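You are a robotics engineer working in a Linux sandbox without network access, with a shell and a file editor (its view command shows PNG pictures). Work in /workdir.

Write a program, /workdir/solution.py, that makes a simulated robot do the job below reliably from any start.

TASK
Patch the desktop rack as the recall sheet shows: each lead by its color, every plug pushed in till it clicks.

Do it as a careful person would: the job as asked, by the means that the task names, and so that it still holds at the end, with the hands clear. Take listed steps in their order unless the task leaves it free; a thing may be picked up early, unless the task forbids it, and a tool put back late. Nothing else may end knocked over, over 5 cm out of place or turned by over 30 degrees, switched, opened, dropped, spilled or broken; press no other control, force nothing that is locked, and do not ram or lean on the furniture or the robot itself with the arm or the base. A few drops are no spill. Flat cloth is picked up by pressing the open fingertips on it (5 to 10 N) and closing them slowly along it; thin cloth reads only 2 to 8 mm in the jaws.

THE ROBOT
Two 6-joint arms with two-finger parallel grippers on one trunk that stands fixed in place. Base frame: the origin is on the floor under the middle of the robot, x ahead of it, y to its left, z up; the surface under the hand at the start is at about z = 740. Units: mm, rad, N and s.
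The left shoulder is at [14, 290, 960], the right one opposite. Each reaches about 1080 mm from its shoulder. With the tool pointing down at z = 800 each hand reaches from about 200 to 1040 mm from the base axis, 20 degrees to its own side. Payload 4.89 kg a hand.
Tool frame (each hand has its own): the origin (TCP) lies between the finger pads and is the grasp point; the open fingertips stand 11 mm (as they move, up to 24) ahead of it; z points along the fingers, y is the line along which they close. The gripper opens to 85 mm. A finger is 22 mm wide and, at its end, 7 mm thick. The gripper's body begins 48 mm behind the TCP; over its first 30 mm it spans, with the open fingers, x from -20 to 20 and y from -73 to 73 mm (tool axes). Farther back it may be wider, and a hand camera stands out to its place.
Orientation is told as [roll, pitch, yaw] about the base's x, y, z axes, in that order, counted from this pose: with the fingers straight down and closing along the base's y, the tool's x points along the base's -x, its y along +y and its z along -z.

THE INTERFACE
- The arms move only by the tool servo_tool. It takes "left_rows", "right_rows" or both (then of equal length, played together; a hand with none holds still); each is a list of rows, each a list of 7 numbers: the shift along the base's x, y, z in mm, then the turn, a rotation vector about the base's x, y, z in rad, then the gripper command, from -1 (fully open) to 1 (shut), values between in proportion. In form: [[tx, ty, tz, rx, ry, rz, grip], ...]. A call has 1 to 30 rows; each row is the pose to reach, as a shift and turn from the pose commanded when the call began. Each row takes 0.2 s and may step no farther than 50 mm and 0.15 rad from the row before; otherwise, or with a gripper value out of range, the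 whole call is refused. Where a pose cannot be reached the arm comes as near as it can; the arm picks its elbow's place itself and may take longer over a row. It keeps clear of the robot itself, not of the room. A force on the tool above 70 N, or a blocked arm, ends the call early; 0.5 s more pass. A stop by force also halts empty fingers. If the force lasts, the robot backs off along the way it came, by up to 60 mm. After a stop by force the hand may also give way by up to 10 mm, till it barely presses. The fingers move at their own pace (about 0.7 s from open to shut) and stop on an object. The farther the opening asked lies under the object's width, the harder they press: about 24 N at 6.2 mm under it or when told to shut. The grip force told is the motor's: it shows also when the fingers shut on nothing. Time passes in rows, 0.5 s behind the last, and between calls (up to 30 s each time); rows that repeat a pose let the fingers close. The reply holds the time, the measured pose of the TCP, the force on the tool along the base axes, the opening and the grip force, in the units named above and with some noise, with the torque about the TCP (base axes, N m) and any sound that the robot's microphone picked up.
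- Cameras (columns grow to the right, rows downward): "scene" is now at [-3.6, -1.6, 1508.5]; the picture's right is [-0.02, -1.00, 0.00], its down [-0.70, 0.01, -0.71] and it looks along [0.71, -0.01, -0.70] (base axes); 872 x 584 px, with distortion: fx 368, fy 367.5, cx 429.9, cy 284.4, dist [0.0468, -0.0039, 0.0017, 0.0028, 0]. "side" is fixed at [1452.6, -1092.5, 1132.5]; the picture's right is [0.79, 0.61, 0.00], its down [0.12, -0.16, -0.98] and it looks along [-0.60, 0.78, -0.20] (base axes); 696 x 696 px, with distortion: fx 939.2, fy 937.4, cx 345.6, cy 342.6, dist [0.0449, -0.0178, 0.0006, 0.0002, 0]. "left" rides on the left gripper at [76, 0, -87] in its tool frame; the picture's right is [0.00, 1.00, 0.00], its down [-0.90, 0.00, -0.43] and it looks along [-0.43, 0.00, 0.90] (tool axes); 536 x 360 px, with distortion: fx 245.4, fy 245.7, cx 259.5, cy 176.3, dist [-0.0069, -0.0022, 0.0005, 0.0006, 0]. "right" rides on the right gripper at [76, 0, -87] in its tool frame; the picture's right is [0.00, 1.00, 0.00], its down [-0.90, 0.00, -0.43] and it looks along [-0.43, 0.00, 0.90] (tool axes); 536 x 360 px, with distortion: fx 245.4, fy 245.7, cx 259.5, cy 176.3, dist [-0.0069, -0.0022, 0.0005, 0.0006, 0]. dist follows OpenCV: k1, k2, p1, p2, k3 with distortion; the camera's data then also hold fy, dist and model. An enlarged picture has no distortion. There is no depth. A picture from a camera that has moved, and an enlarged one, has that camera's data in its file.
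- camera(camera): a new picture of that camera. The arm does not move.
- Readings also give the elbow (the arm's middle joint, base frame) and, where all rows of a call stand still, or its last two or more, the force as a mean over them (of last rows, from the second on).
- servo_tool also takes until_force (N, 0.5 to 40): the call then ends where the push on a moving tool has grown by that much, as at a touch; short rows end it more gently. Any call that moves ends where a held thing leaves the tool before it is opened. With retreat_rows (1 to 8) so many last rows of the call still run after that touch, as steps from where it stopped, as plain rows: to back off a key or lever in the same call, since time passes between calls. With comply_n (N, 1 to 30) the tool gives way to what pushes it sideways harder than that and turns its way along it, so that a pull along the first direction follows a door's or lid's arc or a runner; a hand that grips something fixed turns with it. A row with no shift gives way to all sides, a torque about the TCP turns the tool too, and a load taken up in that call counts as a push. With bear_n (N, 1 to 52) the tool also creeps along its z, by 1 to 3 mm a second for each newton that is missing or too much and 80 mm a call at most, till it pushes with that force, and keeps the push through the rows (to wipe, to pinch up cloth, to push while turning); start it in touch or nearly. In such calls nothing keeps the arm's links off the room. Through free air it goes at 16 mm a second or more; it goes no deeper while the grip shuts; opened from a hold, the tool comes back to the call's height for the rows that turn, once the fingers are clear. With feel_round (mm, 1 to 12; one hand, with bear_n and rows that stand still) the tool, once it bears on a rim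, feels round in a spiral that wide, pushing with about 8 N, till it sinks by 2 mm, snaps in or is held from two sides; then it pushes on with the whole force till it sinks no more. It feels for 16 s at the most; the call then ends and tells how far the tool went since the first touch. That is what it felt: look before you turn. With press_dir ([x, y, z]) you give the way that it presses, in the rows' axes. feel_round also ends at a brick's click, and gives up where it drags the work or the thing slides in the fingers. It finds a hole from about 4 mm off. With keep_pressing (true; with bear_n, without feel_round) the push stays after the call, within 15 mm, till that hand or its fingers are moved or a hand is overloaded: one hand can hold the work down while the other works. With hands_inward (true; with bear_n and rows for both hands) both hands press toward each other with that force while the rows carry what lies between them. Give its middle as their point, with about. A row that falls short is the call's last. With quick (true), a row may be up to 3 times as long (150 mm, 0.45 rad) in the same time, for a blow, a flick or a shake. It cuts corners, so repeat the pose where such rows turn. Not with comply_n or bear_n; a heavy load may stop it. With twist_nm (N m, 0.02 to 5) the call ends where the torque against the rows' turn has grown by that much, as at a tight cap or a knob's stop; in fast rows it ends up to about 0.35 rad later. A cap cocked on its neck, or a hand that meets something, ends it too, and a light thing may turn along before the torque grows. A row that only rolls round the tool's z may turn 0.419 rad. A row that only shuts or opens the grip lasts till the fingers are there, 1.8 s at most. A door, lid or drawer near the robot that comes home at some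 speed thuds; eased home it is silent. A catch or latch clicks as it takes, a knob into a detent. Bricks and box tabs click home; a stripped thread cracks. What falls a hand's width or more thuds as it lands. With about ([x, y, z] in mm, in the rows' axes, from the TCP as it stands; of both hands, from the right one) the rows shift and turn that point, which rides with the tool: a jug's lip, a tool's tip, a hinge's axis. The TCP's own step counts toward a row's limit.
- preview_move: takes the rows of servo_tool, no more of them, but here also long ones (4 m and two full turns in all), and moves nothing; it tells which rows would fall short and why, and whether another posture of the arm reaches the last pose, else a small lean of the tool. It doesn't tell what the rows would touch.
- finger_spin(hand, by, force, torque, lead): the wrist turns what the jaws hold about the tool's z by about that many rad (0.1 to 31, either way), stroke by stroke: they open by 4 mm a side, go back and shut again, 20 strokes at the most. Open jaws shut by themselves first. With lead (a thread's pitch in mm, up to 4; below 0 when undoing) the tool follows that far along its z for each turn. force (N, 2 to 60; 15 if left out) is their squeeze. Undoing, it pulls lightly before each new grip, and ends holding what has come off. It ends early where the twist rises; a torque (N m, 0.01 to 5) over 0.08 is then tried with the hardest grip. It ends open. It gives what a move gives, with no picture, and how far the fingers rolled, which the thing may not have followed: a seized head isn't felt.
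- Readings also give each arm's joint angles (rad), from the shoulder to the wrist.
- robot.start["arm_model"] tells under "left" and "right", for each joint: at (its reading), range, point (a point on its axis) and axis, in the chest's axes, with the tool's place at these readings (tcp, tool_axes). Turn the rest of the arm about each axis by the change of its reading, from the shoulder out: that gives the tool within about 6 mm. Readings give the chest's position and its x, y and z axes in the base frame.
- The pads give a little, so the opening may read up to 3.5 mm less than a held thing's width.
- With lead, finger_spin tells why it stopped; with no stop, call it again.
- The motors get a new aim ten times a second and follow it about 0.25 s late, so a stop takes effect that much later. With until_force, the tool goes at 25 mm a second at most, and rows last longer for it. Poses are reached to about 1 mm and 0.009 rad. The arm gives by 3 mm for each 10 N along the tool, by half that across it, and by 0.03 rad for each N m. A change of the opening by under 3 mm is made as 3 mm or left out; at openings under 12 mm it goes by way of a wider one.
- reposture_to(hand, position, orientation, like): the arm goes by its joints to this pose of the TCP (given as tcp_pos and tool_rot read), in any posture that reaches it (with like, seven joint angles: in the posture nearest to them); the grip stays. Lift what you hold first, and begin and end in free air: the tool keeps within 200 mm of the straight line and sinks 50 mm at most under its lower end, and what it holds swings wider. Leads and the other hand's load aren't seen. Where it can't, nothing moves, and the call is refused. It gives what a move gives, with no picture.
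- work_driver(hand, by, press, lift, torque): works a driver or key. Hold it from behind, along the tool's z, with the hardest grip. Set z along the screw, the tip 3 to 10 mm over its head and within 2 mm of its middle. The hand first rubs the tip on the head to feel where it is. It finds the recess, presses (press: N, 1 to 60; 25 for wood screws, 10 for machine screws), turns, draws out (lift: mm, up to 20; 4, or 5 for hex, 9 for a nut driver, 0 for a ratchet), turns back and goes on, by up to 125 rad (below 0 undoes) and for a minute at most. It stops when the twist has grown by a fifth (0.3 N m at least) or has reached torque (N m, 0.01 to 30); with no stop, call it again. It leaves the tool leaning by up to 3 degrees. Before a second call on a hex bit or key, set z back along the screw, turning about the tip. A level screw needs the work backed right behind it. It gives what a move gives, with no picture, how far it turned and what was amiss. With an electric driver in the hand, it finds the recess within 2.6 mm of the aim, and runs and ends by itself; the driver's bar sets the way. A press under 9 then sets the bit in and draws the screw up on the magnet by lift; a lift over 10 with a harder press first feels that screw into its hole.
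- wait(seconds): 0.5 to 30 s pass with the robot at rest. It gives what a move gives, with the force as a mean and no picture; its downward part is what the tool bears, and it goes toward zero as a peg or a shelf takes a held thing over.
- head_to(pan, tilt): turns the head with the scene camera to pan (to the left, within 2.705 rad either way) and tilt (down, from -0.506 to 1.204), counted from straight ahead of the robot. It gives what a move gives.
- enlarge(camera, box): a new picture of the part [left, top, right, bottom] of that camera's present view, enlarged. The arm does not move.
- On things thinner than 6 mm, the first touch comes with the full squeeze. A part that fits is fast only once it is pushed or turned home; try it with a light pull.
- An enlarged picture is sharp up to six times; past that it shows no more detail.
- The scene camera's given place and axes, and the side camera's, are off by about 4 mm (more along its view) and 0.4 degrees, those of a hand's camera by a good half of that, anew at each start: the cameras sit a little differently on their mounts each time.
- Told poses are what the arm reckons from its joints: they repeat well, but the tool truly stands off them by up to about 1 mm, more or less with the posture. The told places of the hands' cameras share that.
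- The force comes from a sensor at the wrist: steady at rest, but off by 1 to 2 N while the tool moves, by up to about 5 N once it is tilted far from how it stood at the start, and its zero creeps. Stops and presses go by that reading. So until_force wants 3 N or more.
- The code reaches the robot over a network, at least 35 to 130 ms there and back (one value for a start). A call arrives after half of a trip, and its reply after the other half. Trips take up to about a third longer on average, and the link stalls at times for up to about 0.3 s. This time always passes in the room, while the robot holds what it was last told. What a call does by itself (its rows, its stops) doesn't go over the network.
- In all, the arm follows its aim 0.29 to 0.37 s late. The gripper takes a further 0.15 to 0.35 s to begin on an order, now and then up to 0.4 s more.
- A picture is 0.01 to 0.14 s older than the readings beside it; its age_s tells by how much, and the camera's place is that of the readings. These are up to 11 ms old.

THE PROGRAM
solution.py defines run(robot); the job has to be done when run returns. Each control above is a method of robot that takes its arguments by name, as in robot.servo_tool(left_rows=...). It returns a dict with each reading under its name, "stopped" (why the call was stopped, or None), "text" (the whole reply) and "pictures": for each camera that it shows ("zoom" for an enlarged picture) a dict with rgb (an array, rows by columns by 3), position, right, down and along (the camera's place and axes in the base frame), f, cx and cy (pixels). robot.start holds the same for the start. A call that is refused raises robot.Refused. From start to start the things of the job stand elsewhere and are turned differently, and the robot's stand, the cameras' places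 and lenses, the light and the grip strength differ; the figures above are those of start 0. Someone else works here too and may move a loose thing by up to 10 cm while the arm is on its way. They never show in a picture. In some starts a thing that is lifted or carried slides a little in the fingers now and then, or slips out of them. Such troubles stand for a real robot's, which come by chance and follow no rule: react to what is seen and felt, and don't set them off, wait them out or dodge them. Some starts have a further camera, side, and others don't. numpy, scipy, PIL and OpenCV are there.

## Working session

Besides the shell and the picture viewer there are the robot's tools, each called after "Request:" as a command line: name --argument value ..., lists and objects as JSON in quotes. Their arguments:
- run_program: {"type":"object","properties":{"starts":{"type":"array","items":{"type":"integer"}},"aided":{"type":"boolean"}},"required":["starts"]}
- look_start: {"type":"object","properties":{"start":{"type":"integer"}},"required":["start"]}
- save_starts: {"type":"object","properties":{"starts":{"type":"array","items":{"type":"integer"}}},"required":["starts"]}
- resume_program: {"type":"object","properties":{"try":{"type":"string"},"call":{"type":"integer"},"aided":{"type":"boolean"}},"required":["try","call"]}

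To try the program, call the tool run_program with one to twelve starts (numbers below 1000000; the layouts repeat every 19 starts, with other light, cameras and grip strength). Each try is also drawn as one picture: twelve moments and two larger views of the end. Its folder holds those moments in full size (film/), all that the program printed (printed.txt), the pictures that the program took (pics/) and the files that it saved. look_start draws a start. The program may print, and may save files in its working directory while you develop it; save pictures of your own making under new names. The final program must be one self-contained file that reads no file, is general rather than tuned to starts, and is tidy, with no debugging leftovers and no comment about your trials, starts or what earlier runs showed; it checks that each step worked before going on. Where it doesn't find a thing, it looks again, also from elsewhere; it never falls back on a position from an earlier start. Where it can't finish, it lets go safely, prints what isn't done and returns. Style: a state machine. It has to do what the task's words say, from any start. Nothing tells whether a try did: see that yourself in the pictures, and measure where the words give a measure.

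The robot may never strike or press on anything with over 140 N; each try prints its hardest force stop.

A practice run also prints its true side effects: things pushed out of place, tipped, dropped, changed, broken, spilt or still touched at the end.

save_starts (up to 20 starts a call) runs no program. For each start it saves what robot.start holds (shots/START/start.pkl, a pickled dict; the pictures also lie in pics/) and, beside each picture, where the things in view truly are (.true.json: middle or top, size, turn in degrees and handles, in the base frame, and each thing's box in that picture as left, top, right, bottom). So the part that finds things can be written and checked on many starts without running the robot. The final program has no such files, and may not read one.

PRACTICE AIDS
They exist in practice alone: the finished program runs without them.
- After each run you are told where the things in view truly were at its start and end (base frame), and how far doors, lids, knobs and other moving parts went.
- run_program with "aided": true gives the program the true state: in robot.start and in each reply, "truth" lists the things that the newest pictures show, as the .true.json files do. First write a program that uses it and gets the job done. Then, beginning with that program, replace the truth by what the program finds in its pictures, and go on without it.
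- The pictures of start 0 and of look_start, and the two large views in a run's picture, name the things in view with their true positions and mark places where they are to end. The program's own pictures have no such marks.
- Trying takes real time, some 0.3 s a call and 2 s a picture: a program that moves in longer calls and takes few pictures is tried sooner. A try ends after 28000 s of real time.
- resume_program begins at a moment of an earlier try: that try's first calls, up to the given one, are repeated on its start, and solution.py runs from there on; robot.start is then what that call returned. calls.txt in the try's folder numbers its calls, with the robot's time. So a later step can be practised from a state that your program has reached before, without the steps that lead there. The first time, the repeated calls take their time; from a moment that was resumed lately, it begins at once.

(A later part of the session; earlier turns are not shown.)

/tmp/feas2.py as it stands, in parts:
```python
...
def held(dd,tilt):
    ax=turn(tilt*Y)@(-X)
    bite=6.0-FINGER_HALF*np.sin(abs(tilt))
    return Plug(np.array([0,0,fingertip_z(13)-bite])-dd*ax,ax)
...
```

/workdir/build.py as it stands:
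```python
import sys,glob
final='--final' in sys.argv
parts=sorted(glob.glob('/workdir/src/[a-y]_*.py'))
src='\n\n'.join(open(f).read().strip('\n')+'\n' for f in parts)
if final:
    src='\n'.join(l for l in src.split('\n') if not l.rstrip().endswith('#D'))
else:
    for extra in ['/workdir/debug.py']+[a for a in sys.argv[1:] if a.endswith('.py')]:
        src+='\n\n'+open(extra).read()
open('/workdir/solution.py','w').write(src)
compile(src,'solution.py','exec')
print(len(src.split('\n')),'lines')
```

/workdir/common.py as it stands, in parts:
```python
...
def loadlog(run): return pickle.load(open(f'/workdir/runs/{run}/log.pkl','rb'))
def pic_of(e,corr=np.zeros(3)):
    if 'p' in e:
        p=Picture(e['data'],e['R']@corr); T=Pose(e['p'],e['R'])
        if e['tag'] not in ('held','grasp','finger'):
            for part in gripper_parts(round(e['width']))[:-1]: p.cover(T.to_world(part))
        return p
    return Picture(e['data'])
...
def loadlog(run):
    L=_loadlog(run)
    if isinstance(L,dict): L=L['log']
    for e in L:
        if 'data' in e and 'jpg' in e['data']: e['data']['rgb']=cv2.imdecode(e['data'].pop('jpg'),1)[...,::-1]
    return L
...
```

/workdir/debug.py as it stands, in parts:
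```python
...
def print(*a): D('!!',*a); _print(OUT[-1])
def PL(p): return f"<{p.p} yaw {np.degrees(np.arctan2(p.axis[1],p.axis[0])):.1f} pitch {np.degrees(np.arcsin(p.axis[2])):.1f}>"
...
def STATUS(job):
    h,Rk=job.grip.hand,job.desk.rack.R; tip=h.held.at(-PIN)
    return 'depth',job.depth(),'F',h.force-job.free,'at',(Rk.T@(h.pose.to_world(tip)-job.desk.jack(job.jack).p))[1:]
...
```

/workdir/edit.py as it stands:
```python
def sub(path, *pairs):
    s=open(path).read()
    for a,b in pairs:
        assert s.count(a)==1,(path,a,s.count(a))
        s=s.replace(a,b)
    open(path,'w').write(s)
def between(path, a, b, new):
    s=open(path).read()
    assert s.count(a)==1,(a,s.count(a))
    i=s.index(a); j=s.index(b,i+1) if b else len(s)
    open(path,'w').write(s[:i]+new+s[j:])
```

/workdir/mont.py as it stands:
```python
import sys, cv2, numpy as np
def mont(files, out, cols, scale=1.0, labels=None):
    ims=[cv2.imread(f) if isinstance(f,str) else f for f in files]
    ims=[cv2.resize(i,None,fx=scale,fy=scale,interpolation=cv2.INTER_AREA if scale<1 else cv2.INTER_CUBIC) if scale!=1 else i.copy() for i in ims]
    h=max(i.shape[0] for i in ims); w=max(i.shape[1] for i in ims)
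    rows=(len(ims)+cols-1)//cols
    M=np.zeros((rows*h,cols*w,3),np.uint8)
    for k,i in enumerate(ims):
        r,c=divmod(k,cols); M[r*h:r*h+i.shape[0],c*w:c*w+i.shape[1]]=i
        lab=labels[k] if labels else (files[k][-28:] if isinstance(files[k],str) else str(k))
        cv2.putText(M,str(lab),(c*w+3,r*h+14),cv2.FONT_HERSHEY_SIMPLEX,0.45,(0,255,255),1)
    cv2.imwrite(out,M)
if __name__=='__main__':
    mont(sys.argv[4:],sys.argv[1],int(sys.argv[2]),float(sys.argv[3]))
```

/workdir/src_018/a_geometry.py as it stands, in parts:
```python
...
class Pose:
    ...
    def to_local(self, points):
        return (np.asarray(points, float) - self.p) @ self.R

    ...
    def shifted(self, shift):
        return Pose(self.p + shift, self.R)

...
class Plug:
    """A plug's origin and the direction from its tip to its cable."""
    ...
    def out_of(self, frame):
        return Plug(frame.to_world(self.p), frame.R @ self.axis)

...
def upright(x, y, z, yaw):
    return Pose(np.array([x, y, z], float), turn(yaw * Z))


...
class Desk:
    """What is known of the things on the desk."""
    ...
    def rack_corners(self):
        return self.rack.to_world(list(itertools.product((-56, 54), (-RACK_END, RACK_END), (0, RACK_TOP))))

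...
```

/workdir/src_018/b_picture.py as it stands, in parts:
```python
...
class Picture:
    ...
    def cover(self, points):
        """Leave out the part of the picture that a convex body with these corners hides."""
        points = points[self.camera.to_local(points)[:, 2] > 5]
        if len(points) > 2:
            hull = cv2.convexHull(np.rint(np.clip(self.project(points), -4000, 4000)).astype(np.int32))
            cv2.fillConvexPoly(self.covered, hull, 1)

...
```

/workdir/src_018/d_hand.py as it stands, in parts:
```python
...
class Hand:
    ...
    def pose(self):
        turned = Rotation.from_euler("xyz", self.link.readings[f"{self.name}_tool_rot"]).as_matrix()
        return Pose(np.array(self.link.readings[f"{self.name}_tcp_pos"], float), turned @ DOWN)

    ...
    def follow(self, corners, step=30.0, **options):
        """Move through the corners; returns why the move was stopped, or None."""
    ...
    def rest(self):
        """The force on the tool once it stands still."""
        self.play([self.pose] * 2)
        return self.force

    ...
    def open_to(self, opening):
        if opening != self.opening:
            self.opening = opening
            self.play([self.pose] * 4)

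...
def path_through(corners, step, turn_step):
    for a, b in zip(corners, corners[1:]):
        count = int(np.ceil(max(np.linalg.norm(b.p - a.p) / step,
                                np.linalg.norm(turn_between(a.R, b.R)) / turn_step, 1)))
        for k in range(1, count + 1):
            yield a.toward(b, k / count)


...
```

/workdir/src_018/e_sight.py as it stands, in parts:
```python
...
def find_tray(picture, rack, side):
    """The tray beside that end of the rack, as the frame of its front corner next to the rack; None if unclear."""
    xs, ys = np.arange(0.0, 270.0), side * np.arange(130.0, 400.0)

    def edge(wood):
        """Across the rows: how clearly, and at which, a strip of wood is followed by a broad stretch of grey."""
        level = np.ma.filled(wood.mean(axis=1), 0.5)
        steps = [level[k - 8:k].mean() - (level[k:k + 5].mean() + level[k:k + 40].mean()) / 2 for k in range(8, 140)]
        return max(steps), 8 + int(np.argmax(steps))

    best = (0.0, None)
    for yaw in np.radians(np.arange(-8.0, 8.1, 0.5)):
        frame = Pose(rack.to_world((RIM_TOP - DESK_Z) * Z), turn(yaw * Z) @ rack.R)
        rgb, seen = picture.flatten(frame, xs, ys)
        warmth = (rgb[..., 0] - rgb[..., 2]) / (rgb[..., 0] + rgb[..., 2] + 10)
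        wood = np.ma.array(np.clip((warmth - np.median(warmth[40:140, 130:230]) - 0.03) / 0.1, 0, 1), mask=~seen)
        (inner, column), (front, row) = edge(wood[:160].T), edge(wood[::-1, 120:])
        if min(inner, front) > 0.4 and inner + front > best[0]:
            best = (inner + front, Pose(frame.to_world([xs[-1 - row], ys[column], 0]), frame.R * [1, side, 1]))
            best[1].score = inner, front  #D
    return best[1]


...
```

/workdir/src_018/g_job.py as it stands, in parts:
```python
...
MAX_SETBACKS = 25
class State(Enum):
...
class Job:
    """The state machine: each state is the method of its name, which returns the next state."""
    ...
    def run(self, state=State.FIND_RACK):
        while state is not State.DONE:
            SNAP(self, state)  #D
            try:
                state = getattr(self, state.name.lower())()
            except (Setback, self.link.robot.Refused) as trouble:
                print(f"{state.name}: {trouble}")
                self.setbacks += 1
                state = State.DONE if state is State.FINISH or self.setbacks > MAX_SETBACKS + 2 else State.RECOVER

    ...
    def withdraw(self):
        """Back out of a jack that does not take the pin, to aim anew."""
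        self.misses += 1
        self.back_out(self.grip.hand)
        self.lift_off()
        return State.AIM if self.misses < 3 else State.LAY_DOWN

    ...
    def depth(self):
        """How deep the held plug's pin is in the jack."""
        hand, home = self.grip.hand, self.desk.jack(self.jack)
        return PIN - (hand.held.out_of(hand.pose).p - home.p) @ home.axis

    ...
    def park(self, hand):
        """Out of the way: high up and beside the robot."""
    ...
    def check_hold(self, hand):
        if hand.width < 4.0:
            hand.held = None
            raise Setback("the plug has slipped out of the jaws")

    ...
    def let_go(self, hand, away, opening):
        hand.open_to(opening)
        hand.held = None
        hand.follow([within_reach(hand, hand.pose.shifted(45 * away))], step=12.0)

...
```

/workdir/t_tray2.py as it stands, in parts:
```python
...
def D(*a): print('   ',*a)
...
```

```bash
cd /workdir && sed -n 330,600p src/g_job.py; cat debug.py; cat stats.py
```

```text
        D('probe', *STATUS(self))  #D
        self.check_hold(hand)
        if self.depth() < 6.5:
            hand.play([hand.pose] * 4, bear_n=9.0, feel_round=3.0, press_dir=[*map(float, -out)])
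            D('felt', *STATUS(self))  #D
            self.check_hold(hand)
        return State.ADVANCE if self.depth() > 6.5 else self.withdraw()

    def advance(self):
        """Ease the pin past the jack's first contact, which catches it when it stands askew."""
        hand, out = self.grip.hand, self.desk.rack.R[:, 0]
        caught = None
        for nudge in (0.0, -0.9, -0.9, 2.7, 0.0):
            if self.depth() > (15.5 if caught else 13.5):
                self.desk.seated[self.jack] = self.colour
                return State.PUSH
            push = hand.rest() - self.free
            centred = hand.pose.shifted(0.25 * (push - (push @ out) * out) + nudge * Z)
            caught = hand.follow([centred.shifted((self.depth() - depth) * out) for depth in (7.0, 17.5)],
                                 step=1.5, until_force=11.0)
            D('advance', bool(caught), 'from', push, *STATUS(self))  #D
            self.check_hold(hand)
        return self.withdraw()

    def withdraw(self):
        """Back out of a jack that does not take the pin, to aim anew."""
        self.misses += 1
        self.back_out(self.grip.hand)
        self.lift_off()
        return State.AIM if self.misses < 3 else State.LAY_DOWN

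    def push(self):
        """Push until the plug clicks, or as far as the hand may, and take both hands away."""
        hand, out = self.grip.hand, self.desk.rack.R[:, 0]
        stroke = -(min(PIN - self.depth(), self.room_ahead(hand)) + 7.0) * out - 0.8 * Z
        for _ in range(4):
            stopped = hand.play([hand.pose.shifted(part * stroke) for part in (0.33, 0.67, 1.0, 1.0, 1.0)])["stopped"]
            D('push', *STATUS(self), 'click', self.link.clicks - self.clicks_before, 'room', self.room_ahead(hand), 'w', hand.width)  #D
            if self.link.clicks > self.clicks_before:
                self.clicked.add(self.jack)
            if self.jack in self.clicked or stopped or (hand.force - self.free) @ out > 24 or not self.room_ahead(hand):
                break
            stroke = -3.0 * out
        hand.ease(self.free)
        self.leave_plug(hand)
        self.lift_off()
        return State.CHOOSE

    def regrip(self):
        """Take a plug that stands in its jack short of home from behind."""
        gap = self.measure_gap(self.colour, self.jack)
        if gap is None:
            del self.desk.seated[self.jack]
            return State.CHOOSE
        if gap < 0.0 and self.attempts[self.jack] > 2:
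            self.clicked.add(self.jack)
            return State.CHOOSE
        desk = self.others_seated()
        grip = from_behind(self.hands, desk, self.jack) or cheapest(
            taking_over(hand, desk, self.jack) for hand in self.hands.values())
        if grip is None:
            raise Setback(f"no hand reaches jack {self.jack + 1}")
        hand, plug = grip.hand, self.desk.jack(self.jack, gap)
        pose, away = grip.pose(plug), grip.away(plug)
        D('regrip', hand.name, HL(grip.held), np.degrees(grip.roll), grip.cost)  #D
        self.park(hand.partner)
        hand.open_to(grip.opening + 3)
        travel(hand, self.desk, within_reach(hand, pose.shifted(25 * away)), step=15.0)
        hand.settle(pose.shifted(16 * away), within=0.6)
        if hand.shift(-16 * away, step=3.0, until_force=5.0):
            hand.shift(30 * away)
            raise Setback("the hand met something beside the plug")
        hand.settle(pose, within=0.6)
        self.free = hand.rest()
        self.close_on(grip, plug)
        return State.STEADY

    def depth(self):
        """How deep the held plug's pin is in the jack."""
        hand, home = self.grip.hand, self.desk.jack(self.jack)
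        return PIN - (hand.held.out_of(hand.pose).p - home.p) @ home.axis

    def room_ahead(self, hand):
        """How far the gripper can go toward the rack before it touches it."""
        points, out = hand.pose.to_world(gripper_points(round(hand.width))), self.desk.rack.R[:, 0]
        return next((way for way in range(40) if self.desk.rack_distance(points - way * out).min() < 0), 40)

    # ------------------------------------------------------------ the end, and trouble

    def verify(self):
        """See that every plug that has clicked is still home."""
        for self.colour, self.jack in sorted(self.order, key=lambda item: item[1]):
            if self.jack in self.clicked:
                gap = self.measure_gap(self.colour, self.jack)
                if gap is None or gap > 2.0:
                    self.clicked.discard(self.jack)
                    return State.CHOOSE
        return State.FINISH

    def recover(self):
        """Let go of the plug, in its jack or on the desk, and begin again by looking."""
        holding = [hand for hand in self.hands.values() if hand.held is not None and hand.width > 3.0]
        in_jack = self.jack in self.desk.seated
        for hand in holding:
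            (self.leave_plug if in_jack else self.back_out)(hand)
        self.lift_off()
        for hand in [] if in_jack else holding:
            self.put_down(hand)
        for hand in self.hands.values():
            hand.held = None
        return State.FIND_RACK if self.setbacks < MAX_SETBACKS else State.FINISH

    def finish(self):
        missing = [f"{colour} in jack {jack + 1}" for colour, jack in self.order if jack not in self.clicked]
        if missing or not self.order:
            print("Not done:", ", ".join(missing) or "no lead is patched")
        else:
            print("All plugs have clicked in as the sheet shows.")
        for hand in self.hands.values():
            self.park(hand)
        return State.DONE

    # ------------------------------------------------------------ looking

    def overlook(self, place):
        """Look down on a place with the nearer hand; returns the hand and its picture."""
        options = []
        for hand, height, back in itertools.product(self.hands.values(), (900.0, 950.0, 1010.0), (0, 50, 100)):
            pose = within_reach(hand, Pose(np.array([place[0] + 45 - back, place[1], height]), DOWN))
            cost = (strain(hand, self.desk, pose, 85) / 4 + (height - 900) / 100 + back / 60
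                    + abs(place[1] - hand.arm.base[1]) / 200 - 3 * pose.R[2, 2])
            options.append((cost, hand, pose))
        _, hand, pose = min(options, key=lambda option: option[0])
        self.park(hand.partner)
        hand.opening = 85.0 if self.desk.rack_distance(hand.pose.p) > 120 else hand.opening
        travel(hand, self.desk, pose, step=40.0)
        hand.open_to(85.0)
        if not hand.calibrated:
            hand.calibrate()
        picture = hand.look()
        self.track_rack(picture)
        return hand, picture

    def track_rack(self, picture):
        """Take the rack's place from a picture, if it shows enough of it."""
        shown = picture.shows(picture.project(self.desk.rack.to_world(RACK_BAND.outline.points))).mean()
        if shown > 0.1:
            rack, share = RACK_BAND.fit(picture, self.desk.rack, (8, 4, 2, 1, 0.7))
            D('track', RK(rack), 'shown', shown, 'share', share)  #D
            if share < 0.6:
                raise Setback("the rack is not where it was")
            self.desk.rack = rack

    def plugs_in(self, picture, colour, place, span=230, enough=0.68):
        """The loose plugs of that colour round a place, those nearer to the rack's middle first."""
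        picture.cover(self.desk.rack_corners())
        for jack in self.desk.seated:
            corners = list(itertools.product((0, 58), (-8, 8), (-8, 8)))
            picture.cover(Pose(self.desk.jack(jack).p, self.desk.rack.R).to_world(corners))
        plugs = []
        for guess in spot_plugs(picture, colour, place, span)[:4]:
            plug, share = fit_plug([picture], colour, guess, Z, (3, 3, 2, 0.1, 0.06), (4, 2, 1))
            if share > 0.5 or span < 50: D('  spot', colour, PL(plug), guess.score, share)  #D
            if share > enough and all(np.linalg.norm(plug.at(16.0) - other.at(16.0)) > 10 for other in plugs):
                level = unit(plug.axis * [1, 1, 0])
                plugs.append(plug if abs(plug.axis[2]) > 0.1 else Plug(plug.at(16.0) - 16 * level, level))
        return sorted(plugs[:2], key=lambda plug: abs(self.desk.rack.to_local(plug.p)[1]))

    def measure_gap(self, colour, jack):
        """How far the plug stands out of the jack, seen from here or else from above; None if there is none."""
        home = self.desk.jack(jack)
        span = home.at(np.array([0, 75]))
        near = [hand for hand in self.hands.values() if np.linalg.norm(hand.pose.p - home.p - 110 * Z) < 110]
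        for aside in ([None] if near else []) + [0, -60, 60]:
            hand = near[0] if aside is None else self.overlook(home.p + aside * Y)[0]
            gap = gap_at(hand.look(np.vstack([span + 30 * Y, span - 30 * Y])), self.desk, jack, colour)
            D('gap', jack, gap)  #D
            if gap is not None:
                return gap
        return None

    def others_seated(self):
        return replace(self.desk, seated={jack: paint for jack, paint in self.desk.seated.items() if jack != self.jack})

    # ------------------------------------------------------------ moving

    def park(self, hand):
        """Out of the way: high up and beside the robot."""
        home = Pose(np.array([560.0, hand.side * 480, HIGH]), DOWN)
        if np.linalg.norm(hand.pose.p - home.p) < 10:
            return
        if self.desk.sheet is None:
            hand.follow([Pose(np.array([*hand.pose.p[:2], HIGH]), hand.pose.R), home], step=45.0)
        else:
            travel(hand, self.desk, home, step=45.0)

    def check_hold(self, hand):
        if hand.width < 4.0:
            hand.held = None
            raise Setback("the plug has slipped out of the jaws")

    def carry_through(self, hand, corners):
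        stopped = hand.follow(corners, step=10.0, until_force=12.0)
        self.check_hold(hand)
        if stopped:
            raise Setback("the lead or the hand is caught")

    def carry(self, hand, goal):
        """Bring the held plug round the front of the rack, so that its cable stays clear of the corner."""
        rack, start = self.desk.rack, hand.pose
        now, then = (rack.to_local(hand.held.out_of(pose).p) for pose in (start, goal))
        if now[0] < then[0] - 15 and abs(now[1]) > RACK_END:
            ahead = start.shifted(rack.R @ [then[0] - now[0], 0, (then[2] - now[2]) / 2])
            corner = within_reach(hand, Pose(ahead.p, start.toward(goal, 0.3).R))
            if Room(hand, self.desk).at(corner) > 8:
                self.carry_through(hand, Room(hand, self.desk).way_to(corner))
        self.carry_through(hand, Room(hand, self.desk).way_to(goal, margin=8.0))

    def let_go(self, hand, away, opening):
        hand.open_to(opening)
        hand.held = None
        hand.follow([within_reach(hand, hand.pose.shifted(45 * away))], step=12.0)

    def leave_plug(self, hand):
        plug = self.desk.jack(self.jack)
        self.let_go(hand, unit(self.grip.away(plug) + 0.15 * plug.axis), self.grip.opening)

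    def back_out(self, hand):
        """Draw a held plug that touches the rack's face, or is in a jack, clear of it."""
        rack, tip = self.desk.rack, hand.held.out_of(hand.pose).at(-PIN)
        if self.desk.rack_distance(tip) < 4 and rack.to_local(tip)[0] > 0:
            hand.shift((RACK_FRONT + 7 - rack.to_local(tip)[0]) * rack.R[:, 0], step=5.0)

    def lift_off(self):
        """Take the hand that holds the rack down away."""
        hand, self.pressing = self.pressing, None
        if hand is not None:
            hand.shift(30 * Z)
            self.park(hand)

    def put_down(self, hand):
        plug = resting_place(self.hands, hand, self.desk, self.jack)
        if plug is None:
            now = hand.held.out_of(hand.pose)
            plug = Plug(np.array([*now.p[:2], LYING_Z]), unit(now.axis * [1, 1, 0]))
        D('put down', PL(plug))  #D
        over = within_reach(hand, holding_pose(plug, hand.held, 0.0).shifted(14 * Z))
        try:
            hand.follow(Room(hand, self.desk).way_to(over), step=10.0, until_force=14.0)
        except Setback:
            pass
        hand.shift((DESK_Z + 3 - hand.held.out_of(hand.pose).p[2]) * Z, step=2.0, until_force=4.0)
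        self.last_seen[self.colour] = [hand.held.out_of(hand.pose)]
        self.let_go(hand, Z, 22.0)


def run(robot):
    Job(robot).run()
import pickle, sys, traceback, io, copy, time as _time
np.set_printoptions(suppress=True, precision=1, linewidth=200)
LOG=[]; CALLS=[]; SNAPS={}; CUR={'calls':0,'pics':0,'time':0,'t0':_time.time()}; OUT=[]
def D(*a):
    OUT.append(' '.join([f"[{CUR['calls']} t{CUR['time']:.0f} p{len(LOG)-1}]"]+[str(round(float(x),2) if isinstance(x,(float,np.floating)) else x) for x in a]))
_print=print
def print(*a): D('!!',*a); _print(OUT[-1])
def PL(p): return f"<{p.p} yaw {np.degrees(np.arctan2(p.axis[1],p.axis[0])):.1f} pitch {np.degrees(np.arcsin(p.axis[2])):.1f}>"
def HL(h): return f"<d {-h.p@h.axis+ (h.axis[2]*fingertip_z(12)):.1f} y {h.p[1]:.2f} depth {fingertip_z(12)-(h.p[2]-h.p[0]/h.axis[0]*h.axis[2]):.1f} tilt {np.degrees(np.arcsin(h.axis[2])):.1f} yaw {np.degrees(h.axis[1]):.1f}>"
def RK(r): return f"<{r.p} {np.degrees(np.arctan2(r.R[1,0],r.R[0,0])):.2f}>"
def TEST_OFFSET(job): return np.zeros(3)
def STATUS(job):
    h,Rk=job.grip.hand,job.desk.rack.R; tip=h.held.at(-PIN)
    return 'depth',job.depth(),'F',h.force-job.free,'at',(Rk.T@(h.pose.to_world(tip)-job.desk.jack(job.jack).p))[1:]
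class _P(pickle.Pickler):
    def persistent_id(self,o):
        if o is CUR.get('robot'): return 'robot'
        if isinstance(o,np.ndarray) and o.size>20000: return 'big'
        if isinstance(o,type) and globals().get(o.__name__) is o and o.__module__==Job.__module__: return 'class:'+o.__name__
        if isinstance(o,State): return 'state:'+o.name
def SNAP(job,state):
    D('==',state.name,job.colour,job.jack)
    f=io.BytesIO()
    try: _P(f).dump((job,state)); SNAPS[CUR['calls'],state.name]=f.getvalue()
    except Exception as e: D('snap failed',e)
def UNSNAP(blob,robot):
    class U(pickle.Unpickler):
        def persistent_load(self,k): return robot if k=='robot' else None if k=='big' else State[k[6:]] if k.startswith('state:') else globals()[k[6:]]
    return U(io.BytesIO(blob)).load()
_call=Link.call
def call(self,control,**a):
    r=_call(self,control,**a); CUR['calls']+=1; CUR['time']=r.get('time',CUR['time'])
    if control in('camera','enlarge'):
        n=a['camera']; d=dict(r['pictures']['zoom' if control=='enlarge' else n]); rgb=d.pop('rgb')
        d['jpg']=cv2.imencode('.jpg',np.ascontiguousarray(rgb[...,2::-1]),[1,95])[1]
        f=sys._getframe(2)
        e=dict(tag=f.f_code.co_name,data=d,hand=n,call=CUR['calls'],truth=r.get('truth'))
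        if n in HANDS: e.update(p=np.array(r.get(n+'_tcp_pos',self.readings[n+'_tcp_pos'])),R=Rotation.from_euler('xyz',self.readings[n+'_tool_rot']).as_matrix()@DOWN,width=self.readings[n+'_width'])
        LOG.append(e)
    else:
        CALLS.append((CUR['calls'],control,a,r['text']))
        extra=[l for l in r['text'].split('\n') if not l.startswith(('left_','right_','time','chest','head')) and 'joints allow' not in l and 'as much as was asked' not in l]
        if extra: D('  reply:',' '.join(extra)[:300])
    return r
Link.call=call
_run=run
def run(robot):
    CUR['robot']=robot
    try: _run(robot)
    except Exception: traceback.print_exc(file=sys.stdout); OUT.append(traceback.format_exc())
    finally:
        _print('calls',CUR['calls'],'pics',len(LOG),'real s',round(_time.time()-CUR['t0']))
        pickle.dump(dict(log=LOG,calls=CALLS,snaps=SNAPS),open('log.pkl','wb')); open('debug.txt','w').write('\n'.join(OUT)+'\n')
import re,glob,sys,numpy as np
np.set_printoptions(suppress=True,precision=2,linewidth=200)
for f in sorted(g for a in sys.argv[1:] for g in glob.glob(f'/workdir/runs/{a}*/debug.txt')):
    t=open(f).read(); n=lambda p: len(re.findall(p,t))
    fl=lambda p: np.array(re.findall(p,t),float)
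    held=fl(r' held <d (\S+) y (\S+) depth (\S+) tilt (\S+) yaw \S+> was <d (\S+) y \S+ depth (\S+) tilt (\S+) yaw \S+> (\S+)')
    tr=fl(r'track <\[ *(\S+) +(\S+) +\S+ *\] (\S+)> shown \S+ share (\S+)')
    print(f.split('/')[-2],'grip',np.median(fl(r'closed \S+ (\S+)')),'HO',n('== HAND_OVER'),'LD',n('== LAY_DOWN'),'RG',n('== REGRIP'),'felt',n(' felt '),'adv',n(' advance '),'push',n(' push '),'!!',n('!!')-1,
      '| dd',np.round(np.abs(held[:,0]-held[:,4]).max(),1),'dt',np.round(np.abs(held[:,3]-held[:,6]).max(),1),'mindepth',held[:,2].min(),'hs',held[:,7].min(),'| rack',np.ptp(tr[:,:3],axis=0),tr[:,3].min(),'| gaps',fl(r'gap \d (-?[\d.]+)').max(),n(r'gap \d None'),'cal',fl(r'calibrate \w+ \[.*\] (\S+)'),'Fmax',fl(r'push depth \S+ F \[ *(\S+)').max())
```

```bash
cd /workdir && ls runs | tail -30; cat x_off.py; cat x_resume.py | cut -c1-200 | head -20; cat edit.py; cat dbg.sh; cat see.py; cat common.py; python3 stats.py 018
```

```text
008_start4
009_start1
009_start22
009_start4
009_start5
009_start7
009_start8
010_start4
011_start0
012_start0
012_start12
013_start0
013_start12
014_start12
015_start12
016_start12
017_start21
017_start23
018_start20
018_start24
018_start25
018_start26
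018_start27
018_start28
018_start29
018_start30
018_start32
018_start33
018_start37
018_start41
def TEST_OFFSET(job):
    k=len(job.clicked)
    return np.zeros(3) if job.misses else np.array([0,*[(0,0),(0,2.5),(0,-2.5),(2.5,0),(0,0),(-2,2),(0,0),(0,3.5),(0,0),(0,0)][k]],float)
MAX_SETBACKS=4
import base64,zlib
def _run(robot):
    job,state=UNSNAP(zlib.decompress(base64.b64decode(b'eJzNW3t0E9W67/slaAH1VEAd1IWltiFpSpsWdAYLTCHYW8BKpdY2j2mTNJ2JMxP6AOQlbSkDFBjXkYfi8XEQLiI+UFAOiRwuCy4iyL3rCktBEEVQlgUWcgB53L337JkmTQqN4Fpn/kh29vft
    CUR['calls']=77
    job.link.readings.update(robot.start)
    RESUMED(job,state)
def RESUMED(job,state): job.run(state)
def sub(path, *pairs):
    s=open(path).read()
    for a,b in pairs:
        assert s.count(a)==1,(path,a,s.count(a))
        s=s.replace(a,b)
    open(path,'w').write(s)
def between(path, a, b, new):
    s=open(path).read()
    assert s.count(a)==1,(a,s.count(a))
    i=s.index(a); j=s.index(b,i+1) if b else len(s)
    open(path,'w').write(s[:i]+new+s[j:])
#!/bin/bash
# usage: dbg.sh run [grep -E pattern] [from call] [to call]
f=$(ls -d /workdir/runs/$1* | head -1)/debug.txt
grep -E "${2:-.}" $f | awk -F'[][ ]' -v a=${3:-0} -v b=${4:-99999} '$2>=a && $2<=b' | cut -c1-${W:-190}
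# usage: see.py run cols scale idx...
import sys,pickle,cv2,numpy as np,glob
from mont import mont
run=glob.glob('/workdir/runs/'+sys.argv[1]+'*')[0]
L=pickle.load(open(run+'/log.pkl','rb'))
if isinstance(L,dict): L=L['log']
idx=[int(a) for a in sys.argv[4:]]
ims=[cv2.resize(cv2.imdecode(L[i]['data']['jpg'],1),(536,360),interpolation=cv2.INTER_AREA) for i in idx]
ims=[(255*(i/255.)**0.75).astype(np.uint8) for i in ims]
mont(ims,'/workdir/view/m.png',int(sys.argv[2]),float(sys.argv[3]),[f"{i} {L[i]['tag']} {L[i]['hand']}" for i in idx])
import pickle, sys, glob, time
src='\n\n'.join(open(f).read() for f in sorted(glob.glob('/workdir/src/[a-y]_*.py')))
exec(compile(src,'src','exec'),globals())
from mont import mont
LAY={0:(525,-50),1:(625,-105),2:(525,50),3:(575,-50),4:(675,100),5:(525,50),6:(625,-50),7:(575,-50),8:(675,0),9:(575,-50),10:(675,50),11:(625,50),12:(675,-50),13:(575,100),14:(525,-50),15:(625,0),16:(575,50),17:(675,50),18:(675,100)}
def loadlog(run): return pickle.load(open(f'/workdir/runs/{run}/log.pkl','rb'))
def pic_of(e,corr=np.zeros(3)):
    if 'p' in e:
        p=Picture(e['data'],e['R']@corr); T=Pose(e['p'],e['R'])
        if e['tag'] not in ('held','grasp','finger'):
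            for part in gripper_parts(round(e['width']))[:-1]: p.cover(T.to_world(part))
        return p
    return Picture(e['data'])
def bgr(rgb): return np.ascontiguousarray(np.clip(rgb,0,255).astype(np.uint8)[...,::-1])
def draw(picture,outline,scale=2,reach=None,gamma=0.7):
    im=cv2.resize(bgr(255*(np.clip(picture.rgb,0,255)/255)**gamma),None,fx=scale,fy=scale,interpolation=cv2.INTER_CUBIC)
    px=picture.project(outline.points)
    for u,s in zip(px,picture.shows(px)):
        if np.all(np.abs(u)<3000): cv2.circle(im,tuple(int(round(v*16)) for v in (u+0.5)*scale-0.5),16,(255,0,255) if s else (255,128,0),-1,cv2.LINE_AA,4)
    return im
RUNS=['008_start0','009_start1','009_start5','009_start7','009_start22']
_loadlog=loadlog
def loadlog(run):
    L=_loadlog(run)
    if isinstance(L,dict): L=L['log']
    for e in L:
        if 'data' in e and 'jpg' in e['data']: e['data']['rgb']=cv2.imdecode(e['data'].pop('jpg'),1)[...,::-1]
    return L
np.set_printoptions(suppress=True,precision=1,linewidth=200)
VERBOSE=[True]
def D(*a):
    if VERBOSE[0]: print('   ',*[round(float(x),2) if isinstance(x,(float,np.floating)) else x for x in a])
for _l in open('/workdir/debug.py').read().split('\n'):
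    if _l.startswith(('def PL','def HL','def RK')): exec(_l)
import io
class FakeRobot:
    def __init__(self,s): self.start=pickle.load(open(f'/workdir/shots/{s%19}/start.pkl','rb'))
def unsnap(run,key):
    S=pickle.load(open(glob.glob(f'/workdir/runs/{run}*')[0]+'/log.pkl','rb'))['snaps']
    if isinstance(key,int): key=[k for k in S if k[0]==key][-1]
    robot=FakeRobot(int(run.split('start')[1]))
    class U(pickle.Unpickler):
        def persistent_load(self,k): return robot if k=='robot' else None if k=='big' else State[k[6:]] if k.startswith('state:') else globals()[k[6:]]
    return U(io.BytesIO(S[key])).load()
def jobfor(s):
    job=Job(FakeRobot(s)); x,y=LAY[s%19]
    job.desk.sheet=upright(x,y,DESK_Z,0); job.desk.rack=upright(min(x+195,840),y,DESK_Z,0)
    return job
018_start20 grip 43.8 HO 0 LD 0 RG 0 felt 0 adv 10 push 10 !! 0 | dd 1.5 dt 3.5 mindepth 3.2 hs 0.76 | rack [3.1  1.9  0.46] 0.79 | gaps -0.75 0 cal [0.97 0.88] Fmax 24.5
018_start24 grip 43.8 HO 0 LD 0 RG 0 felt 0 adv 10 push 10 !! 0 | dd 1.1 dt 4.4 mindepth 4.3 hs 0.74 | rack [3.   2.2  0.89] 0.8 | gaps -0.75 0 cal [0.97 0.87] Fmax 22.2
018_start25 grip 32.8 HO 0 LD 0 RG 0 felt 0 adv 10 push 10 !! 0 | dd 0.9 dt 0.8 mindepth 4.4 hs 0.79 | rack [2.2  1.5  0.54] 0.77 | gaps 0.0 0 cal [0.96 0.96] Fmax 23.8
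018_start26 grip 33.0 HO 0 LD 0 RG 0 felt 0 adv 10 push 10 !! 0 | dd 1.4 dt 2.5 mindepth 3.9 hs 0.7 | rack [2.5  1.7  0.89] 0.77 | gaps -0.75 0 cal [0.9  0.87] Fmax 23.9
018_start27 grip 43.8 HO 1 LD 0 RG 0 felt 0 adv 10 push 10 !! 0 | dd 0.6 dt 2.5 mindepth 2.8 hs 0.84 | rack [2.3 2.8 0.6] 0.82 | gaps -0.5 0 cal [0.97 0.87] Fmax 24.8
018_start28 grip 32.8 HO 0 LD 0 RG 0 felt 0 adv 10 push 10 !! 0 | dd 1.2 dt 2.0 mindepth 4.6 hs 0.78 | rack [1.8  1.4  0.44] 0.85 | gaps -0.75 0 cal [0.97 0.96] Fmax 22.9
018_start29 grip 31.85 HO 2 LD 0 RG 0 felt 0 adv 11 push 10 !! 0 | dd 1.2 dt 0.6 mindepth 2.4 hs 0.8 | rack [2.8  2.5  0.27] 0.78 | gaps -0.75 0 cal [0.88 0.87] Fmax 25.3
018_start30 grip 22.8 HO 1 LD 0 RG 0 felt 2 adv 9 push 10 !! 0 | dd 0.7 dt 3.7 mindepth 3.1 hs 0.76 | rack [3.2  1.4  0.66] 0.81 | gaps -0.75 0 cal [0.96 0.85] Fmax 23.8
018_start32 grip 24.8 HO 1 LD 0 RG 0 felt 1 adv 12 push 10 !! 0 | dd 2.0 dt 2.9 mindepth 3.8 hs 0.8 | rack [3.2  3.3  0.46] 0.82 | gaps -0.5 0 cal [0.86 0.97] Fmax 23.1
018_start33 grip 41.650000000000006 HO 0 LD 0 RG 0 felt 1 adv 9 push 11 !! 0 | dd 1.4 dt 3.2 mindepth 4.4 hs 0.77 | rack [5.7 2.2 1.7] 0.85 | gaps -0.75 0 cal [0.96 0.97] Fmax 21.9
018_start37 grip 28.5 HO 3 LD 0 RG 0 felt 0 adv 10 push 10 !! 0 | dd 1.3 dt 0.6 mindepth 2.0 hs 0.86 | rack [3.1 4.3 0.3] 0.7 | gaps -0.5 0 cal [0.82 0.88] Fmax 25.9
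018_start41 grip 34.5 HO 0 LD 0 RG 0 felt 2 adv 14 push 10 !! 0 | dd 0.8 dt 2.2 mindepth 5.1 hs 0.78 | rack [2.6  1.9  0.46] 0.7 | gaps -0.5 0 cal [0.87 0.96] Fmax 23.5
```

```bash
cd /workdir && for s in 41 32 30; do echo "--- $s"; ./dbg.sh 018_start$s ' (held|probe|felt|advance|push) |== (AIM|INSERT)|insertion' | grep -B4 -A4 -E 'felt|advance True' | head -48; done
```

```text
--- 41
[277 t626 p38] insertion roll -8.0 0.1
[279 t634 p38] == INSERT blue 6
[284 t643 p38] probe depth 1.07 F [ 1.5  0.8 -0.2] at [ 0.2 -0.8]
[285 t646 p38]   reply: the left tool went since the first touch: [-10.3, 0.3, 1.3] stopped in row 4 (left hand): it sank and bears again, or is held from two sides; the commanded pose is no
[285 t646 p38] felt depth 12.24 F [4.2 0.5 0. ] at [-0.2 -2.2]
[287 t650 p38] advance True from [ 3.8 -0.1 -0.1] depth 9.93 F [ 0.2 -0.7  0.4] at [-0.2 -1.8]
[289 t654 p38] advance True from [-0.4 -0.8  0.5] depth 10.75 F [ 3.3 -0.4  0.1] at [-0.1 -2.3]
[291 t658 p38] advance True from [ 4.2 -1.2  2.2] depth 11.98 F [ 0.7 -0.1  0.9] at [ 0.2 -2.5]
[293 t662 p38] advance True from [3.6 0.  0.7] depth 9.88 F [ 2.1  0.1 -3.4] at [-0.3 -1.8]
[295 t665 p38] advance True from [ 2.8  0.  -2.2] depth 9.8 F [ 2.9  0.1 -0.7] at [-0.3 -1.5]
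[298 t672 p38] == AIM blue 6
[301 t675 p40] held <d 21.8 y 0.07 depth 5.8 tilt -3.8 yaw -0.3> was <d 22.2 y 0.38 depth 5.9 tilt -1.6 yaw -0.3> 0.88
[301 t675 p40] insertion roll -8.0 0.19
[303 t682 p40] == INSERT blue 6
[309 t691 p40] probe depth 0.9 F [ 1.4  0.1 -1.6] at [-0.5 -0.4]
[310 t697 p40]   reply: the left tool went since the first touch: [-16.0, -0.3, -0.4] stopped in row 4 (left hand): it sank and bears again, or is held from two sides; the commanded pose is 
[310 t697 p40] felt depth 17.69 F [ 2.5  0.  -1.1] at [-0.3 -2.1]
[311 t698 p40] push depth 33.34 F [ 9.6 -1.4 -2.5] at [-0.2 -3.8] click 1 room 5 w 12.9
[329 t738 p42] == AIM green 2
[334 t756 p44] held <d 22.2 y 0.81 depth 6.1 tilt -0.5 yaw -0.1> was <d 22.9 y -0.00 depth 6.6 tilt 0.0 yaw -0.0> 0.78
[334 t756 p44] insertion roll 0.0 0.11
--- 32
[151 t324 p22] insertion roll -0.0 0.0
[153 t332 p22] == INSERT white 5
[159 t342 p22] probe depth 1.83 F [0.3 0.  0.1] at [0.3 0.5]
[160 t346 p22]   reply: the left tool went since the first touch: [-10.6, -0.2, 1.0] stopped in row 4 (left hand): it sank and bears again, or is held from two sides; the commanded pose is n
[160 t346 p22] felt depth 11.91 F [ 2.6 -0.3  0.1] at [0.1 0.2]
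[162 t350 p22] advance True from [ 2.7 -0.4 -0.1] depth 10.65 F [-1.5  0.4 -2. ] at [-0.1  0. ]
[164 t354 p22] advance True from [-2.4  0.1 -2.4] depth 12.55 F [ 0.4 -0.6 -0.5] at [-0.1 -0.5]
[166 t358 p22] advance False from [-1.  -0.3 -0.4] depth 15.82 F [ 4.2 -1.  -0.6] at [-0.2 -1.5]
[167 t360 p22] push depth 30.99 F [22.4 -2.1 -1.3] at [-0.6 -2.4] click 1 room 8 w 12.5
[189 t407 p24] == AIM yellow 1
[193 t420 p26] held <d 22.0 y -0.47 depth 5.2 tilt -0.0 yaw 0.0> was <d 22.2 y 0.00 depth 5.8 tilt 0.3 yaw -0.0> 0.84
--- 30
[70 t150 p14] held <d 25.6 y 0.09 depth 4.3 tilt 4.9 yaw -0.0> was <d 25.9 y 0.00 depth 5.3 tilt 4.9 yaw -0.0> 0.86
[70 t150 p14] insertion roll 21.0 0.89
[72 t158 p14] == INSERT red 3
[75 t165 p14] probe depth 7.67 F [ 1.1  0.4 -1.5] at [ 0.2 -0.7]
[77 t169 p14] advance True from [ 1.2  0.6 -1.4] depth 13.21 F [-2.2 -0.3  0.1] at [ 0.1 -1. ]
[79 t173 p14] advance False from [-2.8  0.3  0.1] depth 15.41 F [ 3.7 -0.2  1.8] at [-0.1 -1.3]
[80 t175 p14] push depth 31.93 F [20.4  4.7 -1.1] at [ 0.7 -2.2] click 1 room 2 w 12.2
[102 t220 p16] == AIM white 8
[106 t232 p18] held <d 22.3 y -0.16 depth 4.7 tilt -3.9 yaw -0.1> was <d 21.7 y 0.00 depth 4.0 tilt -0.2 yaw -0.0> 0.76
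[106 t232 p18] insertion roll -8.0 0.17
[109 t243 p18] == INSERT white 8
[114 t252 p18] probe depth 2.36 F [-0.3  0.5 -0.9] at [0.3 0.3]
[115 t257 p18]   reply: the left tool went since the first touch: [-6.9, -0.3, 0.3] stopped in row 4 (left hand): it sank and bears again, or is held from two sides; the commanded pose is no
[115 t257 p18] felt depth 18.61 F [ 3.5  0.3 -0.1] at [-0.3 -0.1]
[116 t259 p18] push depth 31.15 F [17.1 -0.8 -3.5] at [-0.3 -1.2] click 1 room 8 w 12.9
[134 t298 p20] == AIM white 5
[138 t312 p22] held <d 24.6 y 0.08 depth 5.2 tilt 5.3 yaw -0.3> was <d 25.2 y -0.00 depth 7.9 tilt 4.7 yaw 0.0> 0.9
[138 t312 p22] insertion roll -0.0 0.23
--
[352 t812 p47] insertion roll -8.0 0.14
[355 t822 p47] == INSERT green 7
[361 t832 p47] probe depth 2.22 F [ 0.2  0.  -0.2] at [-0.  -0.3]
[362 t843 p47]   reply: the left tool went since the first touch: [-7.5, -0.1, -0.4] stopped in row 4 (left hand): it sank and bears again, or is held from two sides; the commanded pose is n
[362 t843 p47] felt depth 17.5 F [-0.1  1.3  0.2] at [ 0.4 -1.6]
[363 t845 p47] push depth 33.18 F [12.4 -1.5  0.5] at [ 0.4 -3.1] click 1 room 3 w 12.2
```

```bash
cd /workdir && python3 - <<'EOF'
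from edit import *
sub('src/e_sight.py',("np.arange(-8.0, 8.1, 0.5)","np.arange(-14.0, 14.1, 0.5)"))
between('src/g_job.py','''        caught = None
        for nudge''','''    def withdraw''','''        nudges, caught = [0.0, -0.9, -0.9, -0.9, 3.6], None
        while self.depth() < (15.5 if caught else 13.5):
            if not nudges:
                return self.withdraw()
            push = hand.rest() - self.free
            centred = hand.pose.shifted(0.25 * (push - (push @ out) * out) + nudges.pop(0) * Z)
            caught = hand.follow([centred.shifted((self.depth() - depth) * out) for depth in (7.0, 17.5)],
                                 step=1.5, until_force=11.0)
            D('advance', bool(caught), 'from', push, *STATUS(self))  #D
            self.check_hold(hand)
        self.desk.seated[self.jack] = self.colour
        return State.PUSH

''')
sub('src/g_job.py',("state = State.DONE if state is State.FINISH or self.setbacks > MAX_SETBACKS + 2 else State.RECOVER",
 "state = State.RECOVER if self.setbacks <= MAX_SETBACKS + 2 else State.FINISH"),
("""        for hand in self.hands.values():
            self.park(hand)
        return State.DONE
""","""        for hand in self.hands.values():
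            try:
                if hand.held is not None:
                    self.let_go(hand, Z, 22.0)
                self.park(hand)
            except (Setback, self.link.robot.Refused) as trouble:
                print(f"The {hand.name} hand is not parked: {trouble}")
        return State.DONE
"""))
EOF
cat t_tray2.py | head -40; ls runs/018_start20; sed -n 1,12p runs/018_start20/calls.txt | cut -c1-200
```

```text
from common import *
import sys,time
np.set_printoptions(suppress=True,precision=1)
def D(*a): print('   ',*a)
ims=[]
for run in sys.argv[1:]:
    L=loadlog(run); dbg=open(glob.glob('runs/'+run+'*')[0]+'/debug.txt').read(); cal={h:np.array(v.split(),float) for h,v in re.findall(r'calibrate (\w+) \[(.*)\]',dbg)}
    m=re.search(r' order .*<\[(.*)\] (\S+)>',dbg); rack=upright(*map(float,m.group(1).split()),np.radians(float(m.group(2))))
    idx=[i for i,e in enumerate(L) if e['tag']=='overlook']; trays={}
    def P(e):
        pic=pic_of(e,cal[e['hand']]); pic.cover(Desk(rack).rack_corners()); return pic
    for i in idx[:2]:
        side=np.sign(rack.to_local(L[i]['p'])[1]); trays[side]=find_tray(P(L[i]),rack,side)
    for i,e in enumerate(L):
        if e['tag']=='look_closely':
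            side=np.sign(rack.to_local(e['p'])[1]); t=trays[side]
            if abs(t.to_local(e['p'])[1])>50: continue
            print(run,i,side,t.to_local(e['p'])); pic=P(e); t=fit_tray(pic,t)
            x0=t.to_local(e['p'])[0]
            rgb,seen=pic.flatten(t,np.arange(x0-85,x0+5,0.25),np.arange(-20,50,0.25))
            im=bgr(255*(rgb/255)**0.7); im[::16,80]=(255,0,255); im[::16,96]=(0,255,0); ims.append(im)
mont(ims[:12]+ims[20:23],'view/m.png',5,1.0)
calls.txt
debug.txt
film
film.png
log.pkl
pics
printed.txt
solution.py
1 2.8 s servo_tool
2 4.6 s servo_tool
3 7.7 s servo_tool
4 7.7 s camera
5 10.2 s servo_tool
6 10.2 s camera
7 10.5 s enlarge
8 13.5 s servo_tool
9 13.6 s enlarge
10 13.8 s camera
11 22.5 s servo_tool
12 26.7 s servo_tool
```

```bash
cd /workdir && cat > t_tray3.py <<'EOF'
from common import *
import sys,time
def D(*a): pass
for run in sys.argv[1:]:
    L=loadlog(run); dbg=open(glob.glob('runs/'+run+'*')[0]+'/debug.txt').read(); cal={h:np.array(v.split(),float) for h,v in re.findall(r'calibrate (\w+) \[(.*)\]',dbg)}
    m=re.search(r' order .*<\[(.*)\] (\S+)>',dbg); rack=upright(*map(float,m.group(1).split()),np.radians(float(m.group(2))))
    idx=[i for i,e in enumerate(L) if e['tag']=='overlook']; out=[]
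    for i in idx[:2]:
        pic=pic_of(L[i],cal[L[i]['hand']]); pic.cover(Desk(rack).rack_corners())
        side=np.sign(rack.to_local(L[i]['p'])[1]); t0=time.time(); t=find_tray(pic,rack,side)
        out.append(f"{side:+.0f} {rack.to_local(t.p)[:2]} yaw {np.degrees(np.arctan2(*(rack.R.T@t.R[:,0])[1::-1])):.1f} {np.round(t.score,2)} {time.time()-t0:.1f}s" if t else 'None')
    print(run,*out,'| was',re.findall(r'tray \(array\(\[(.*?), +\S+\]\)',dbg)[:2])
EOF
python3 t_tray3.py $(ls runs | grep ^018)
```

```text
018_start20 -1 [ 228.9 -219. ] yaw 0.5 [0.8 0.8] 1.1s +1 [221. 207.] yaw -0.0 [0.9 0.9] 1.0s | was [' 225.1, -217.6', '219.4, 209.3']
018_start24 +1 [206.4 208.6] yaw 1.0 [0.9 0.9] 0.9s -1 [ 206.5 -209.9] yaw 2.0 [0.8 0.8] 0.9s | was ['205.9, 206.4', ' 202.3, -211.1']
018_start25 -1 [ 221. -209.] yaw -0.0 [0.8 0.8] 1.0s +1 [220.8 206.1] yaw -0.5 [0.9 0.9] 1.1s | was ['220.5, 208.9']
018_start26 -1 [ 197.2 -225.2] yaw -1.5 [0.8 0.8] 1.0s +1 [201. 204.] yaw 0.0 [0.9 0.9] 0.9s | was [' 197.9, -224. ', '200.9, 205.7']
018_start27 -1 [ 228.2 -220. ] yaw -1.0 [0.8 0.8] 0.9s +1 [219.8 206.1] yaw -0.5 [0.9 0.9] 0.9s | was [' 225.7, -218.4', '217.8, 209.4']
018_start28 -1 [ 221.4 -222.9] yaw -2.0 [0.8 0.8] 0.9s +1 [222. 208.] yaw -0.0 [0.9 0.9] 0.9s | was [' 220.6, -223.7', '223.8, 207.1']
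018_start29 +1 [216.8 208.1] yaw -0.5 [0.9 0.9] 0.9s -1 [ 217.  -202.7] yaw 2.5 [0.8 0.7] 0.9s | was ['219. , 206.6', ' 218. , -203.4']
018_start30 +1 [209. 202.] yaw -0.0 [0.9 0.9] 0.9s -1 [ 201.7 -202.1] yaw 3.5 [0.8 0.8] 0.9s | was ['210.3, 204.3']
018_start32 +1 [210. 213.] yaw -0.0 [0.9 0.9] 0.9s -1 [ 222.6 -215.5] yaw 2.5 [0.8 0.8] 1.0s | was [' 219.7, -216.9']
018_start33 -1 [ 193.2 -206.8] yaw 2.5 [0.8 0.8] 1.0s +1 [207.8 206.2] yaw -0.5 [0.9 0.9] 0.9s | was [' 190.3, -202.7', '203.1, 208.1']
018_start37 +1 [217. 211.] yaw 0.0 [0.9 0.9] 0.9s -1 [ 221. -207.] yaw 0.0 [0.8 0.8] 0.9s | was ['219.5, 212.8', ' 222.7, -205.8']
018_start41 -1 [ 206.  -201.2] yaw 9.0 [0.8 0.7] 0.9s +1 [225.6 205.1] yaw -1.0 [0.9 0.8] 0.9s | was [' 204.4, -199.1', '221.5, 208.8']
```

```bash
cd /workdir && cat > x_fault.py <<'EOF'
import os
MAX_SETBACKS=22
START=int(re.search(r'start(\d+)',os.getcwd()).group(1)) if re.search(r'start(\d+)',os.getcwd()) else int(abs(hash(os.getcwd())))%1000
RNG=np.random.default_rng(START)
FAULTS=dict(zip(RNG.permutation(10).tolist(),['carry','carry','lift','ready','lay','moved']))
def due(job,kind):
    k=len(job.clicked)
    if FAULTS.get(k)==kind:
        del FAULTS[k]; D('!! INJECT',kind,k); return True
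def drop(hand):
    D('drop at',PL(hand.held.out_of(hand.pose)))
    hand.open_to(30.0); hand.rest(); hand.open_to(0.0)
_ct=Job.carry_through
def carry_through(self,hand,corners):
    caller=sys._getframe(1).f_code.co_name
    if caller=='carry' and FAULTS.get(len(self.clicked))=='carry':
        poses=list(path_through([hand.pose,*corners],10,0.1))
        if len(poses)>4 and RNG.random()<0.7 and due(self,'carry'):
            n=RNG.integers(1,len(poses)-1)
            hand.follow(poses[:n],step=10.0,until_force=12.0); drop(hand); corners=poses[n:n+2]
    if caller=='pick' and due(self,'lift') or caller=='insert' and due(self,'ready'):
        hand.follow(corners,step=10.0,until_force=12.0); drop(hand); corners=corners[-1:]
    return _ct(self,hand,corners)
Job.carry_through=carry_through
_aim=Job.aim
def aim(self):
    s=_aim(self)
    return State.LAY_DOWN if due(self,'lay') else s
Job.aim=aim
_pick=Job.pick
def pick(self):
    if due(self,'moved'):
        self.plug=Plug(self.plug.p+np.array([50,30*np.sign(self.plug.p[1]-self.desk.rack.p[1]),0]),self.plug.axis)
    return _pick(self)
Job.pick=pick
D('cwd',os.getcwd(),START,FAULTS)
EOF
python3 build.py x_fault.py
```

```text
1850 lines
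```

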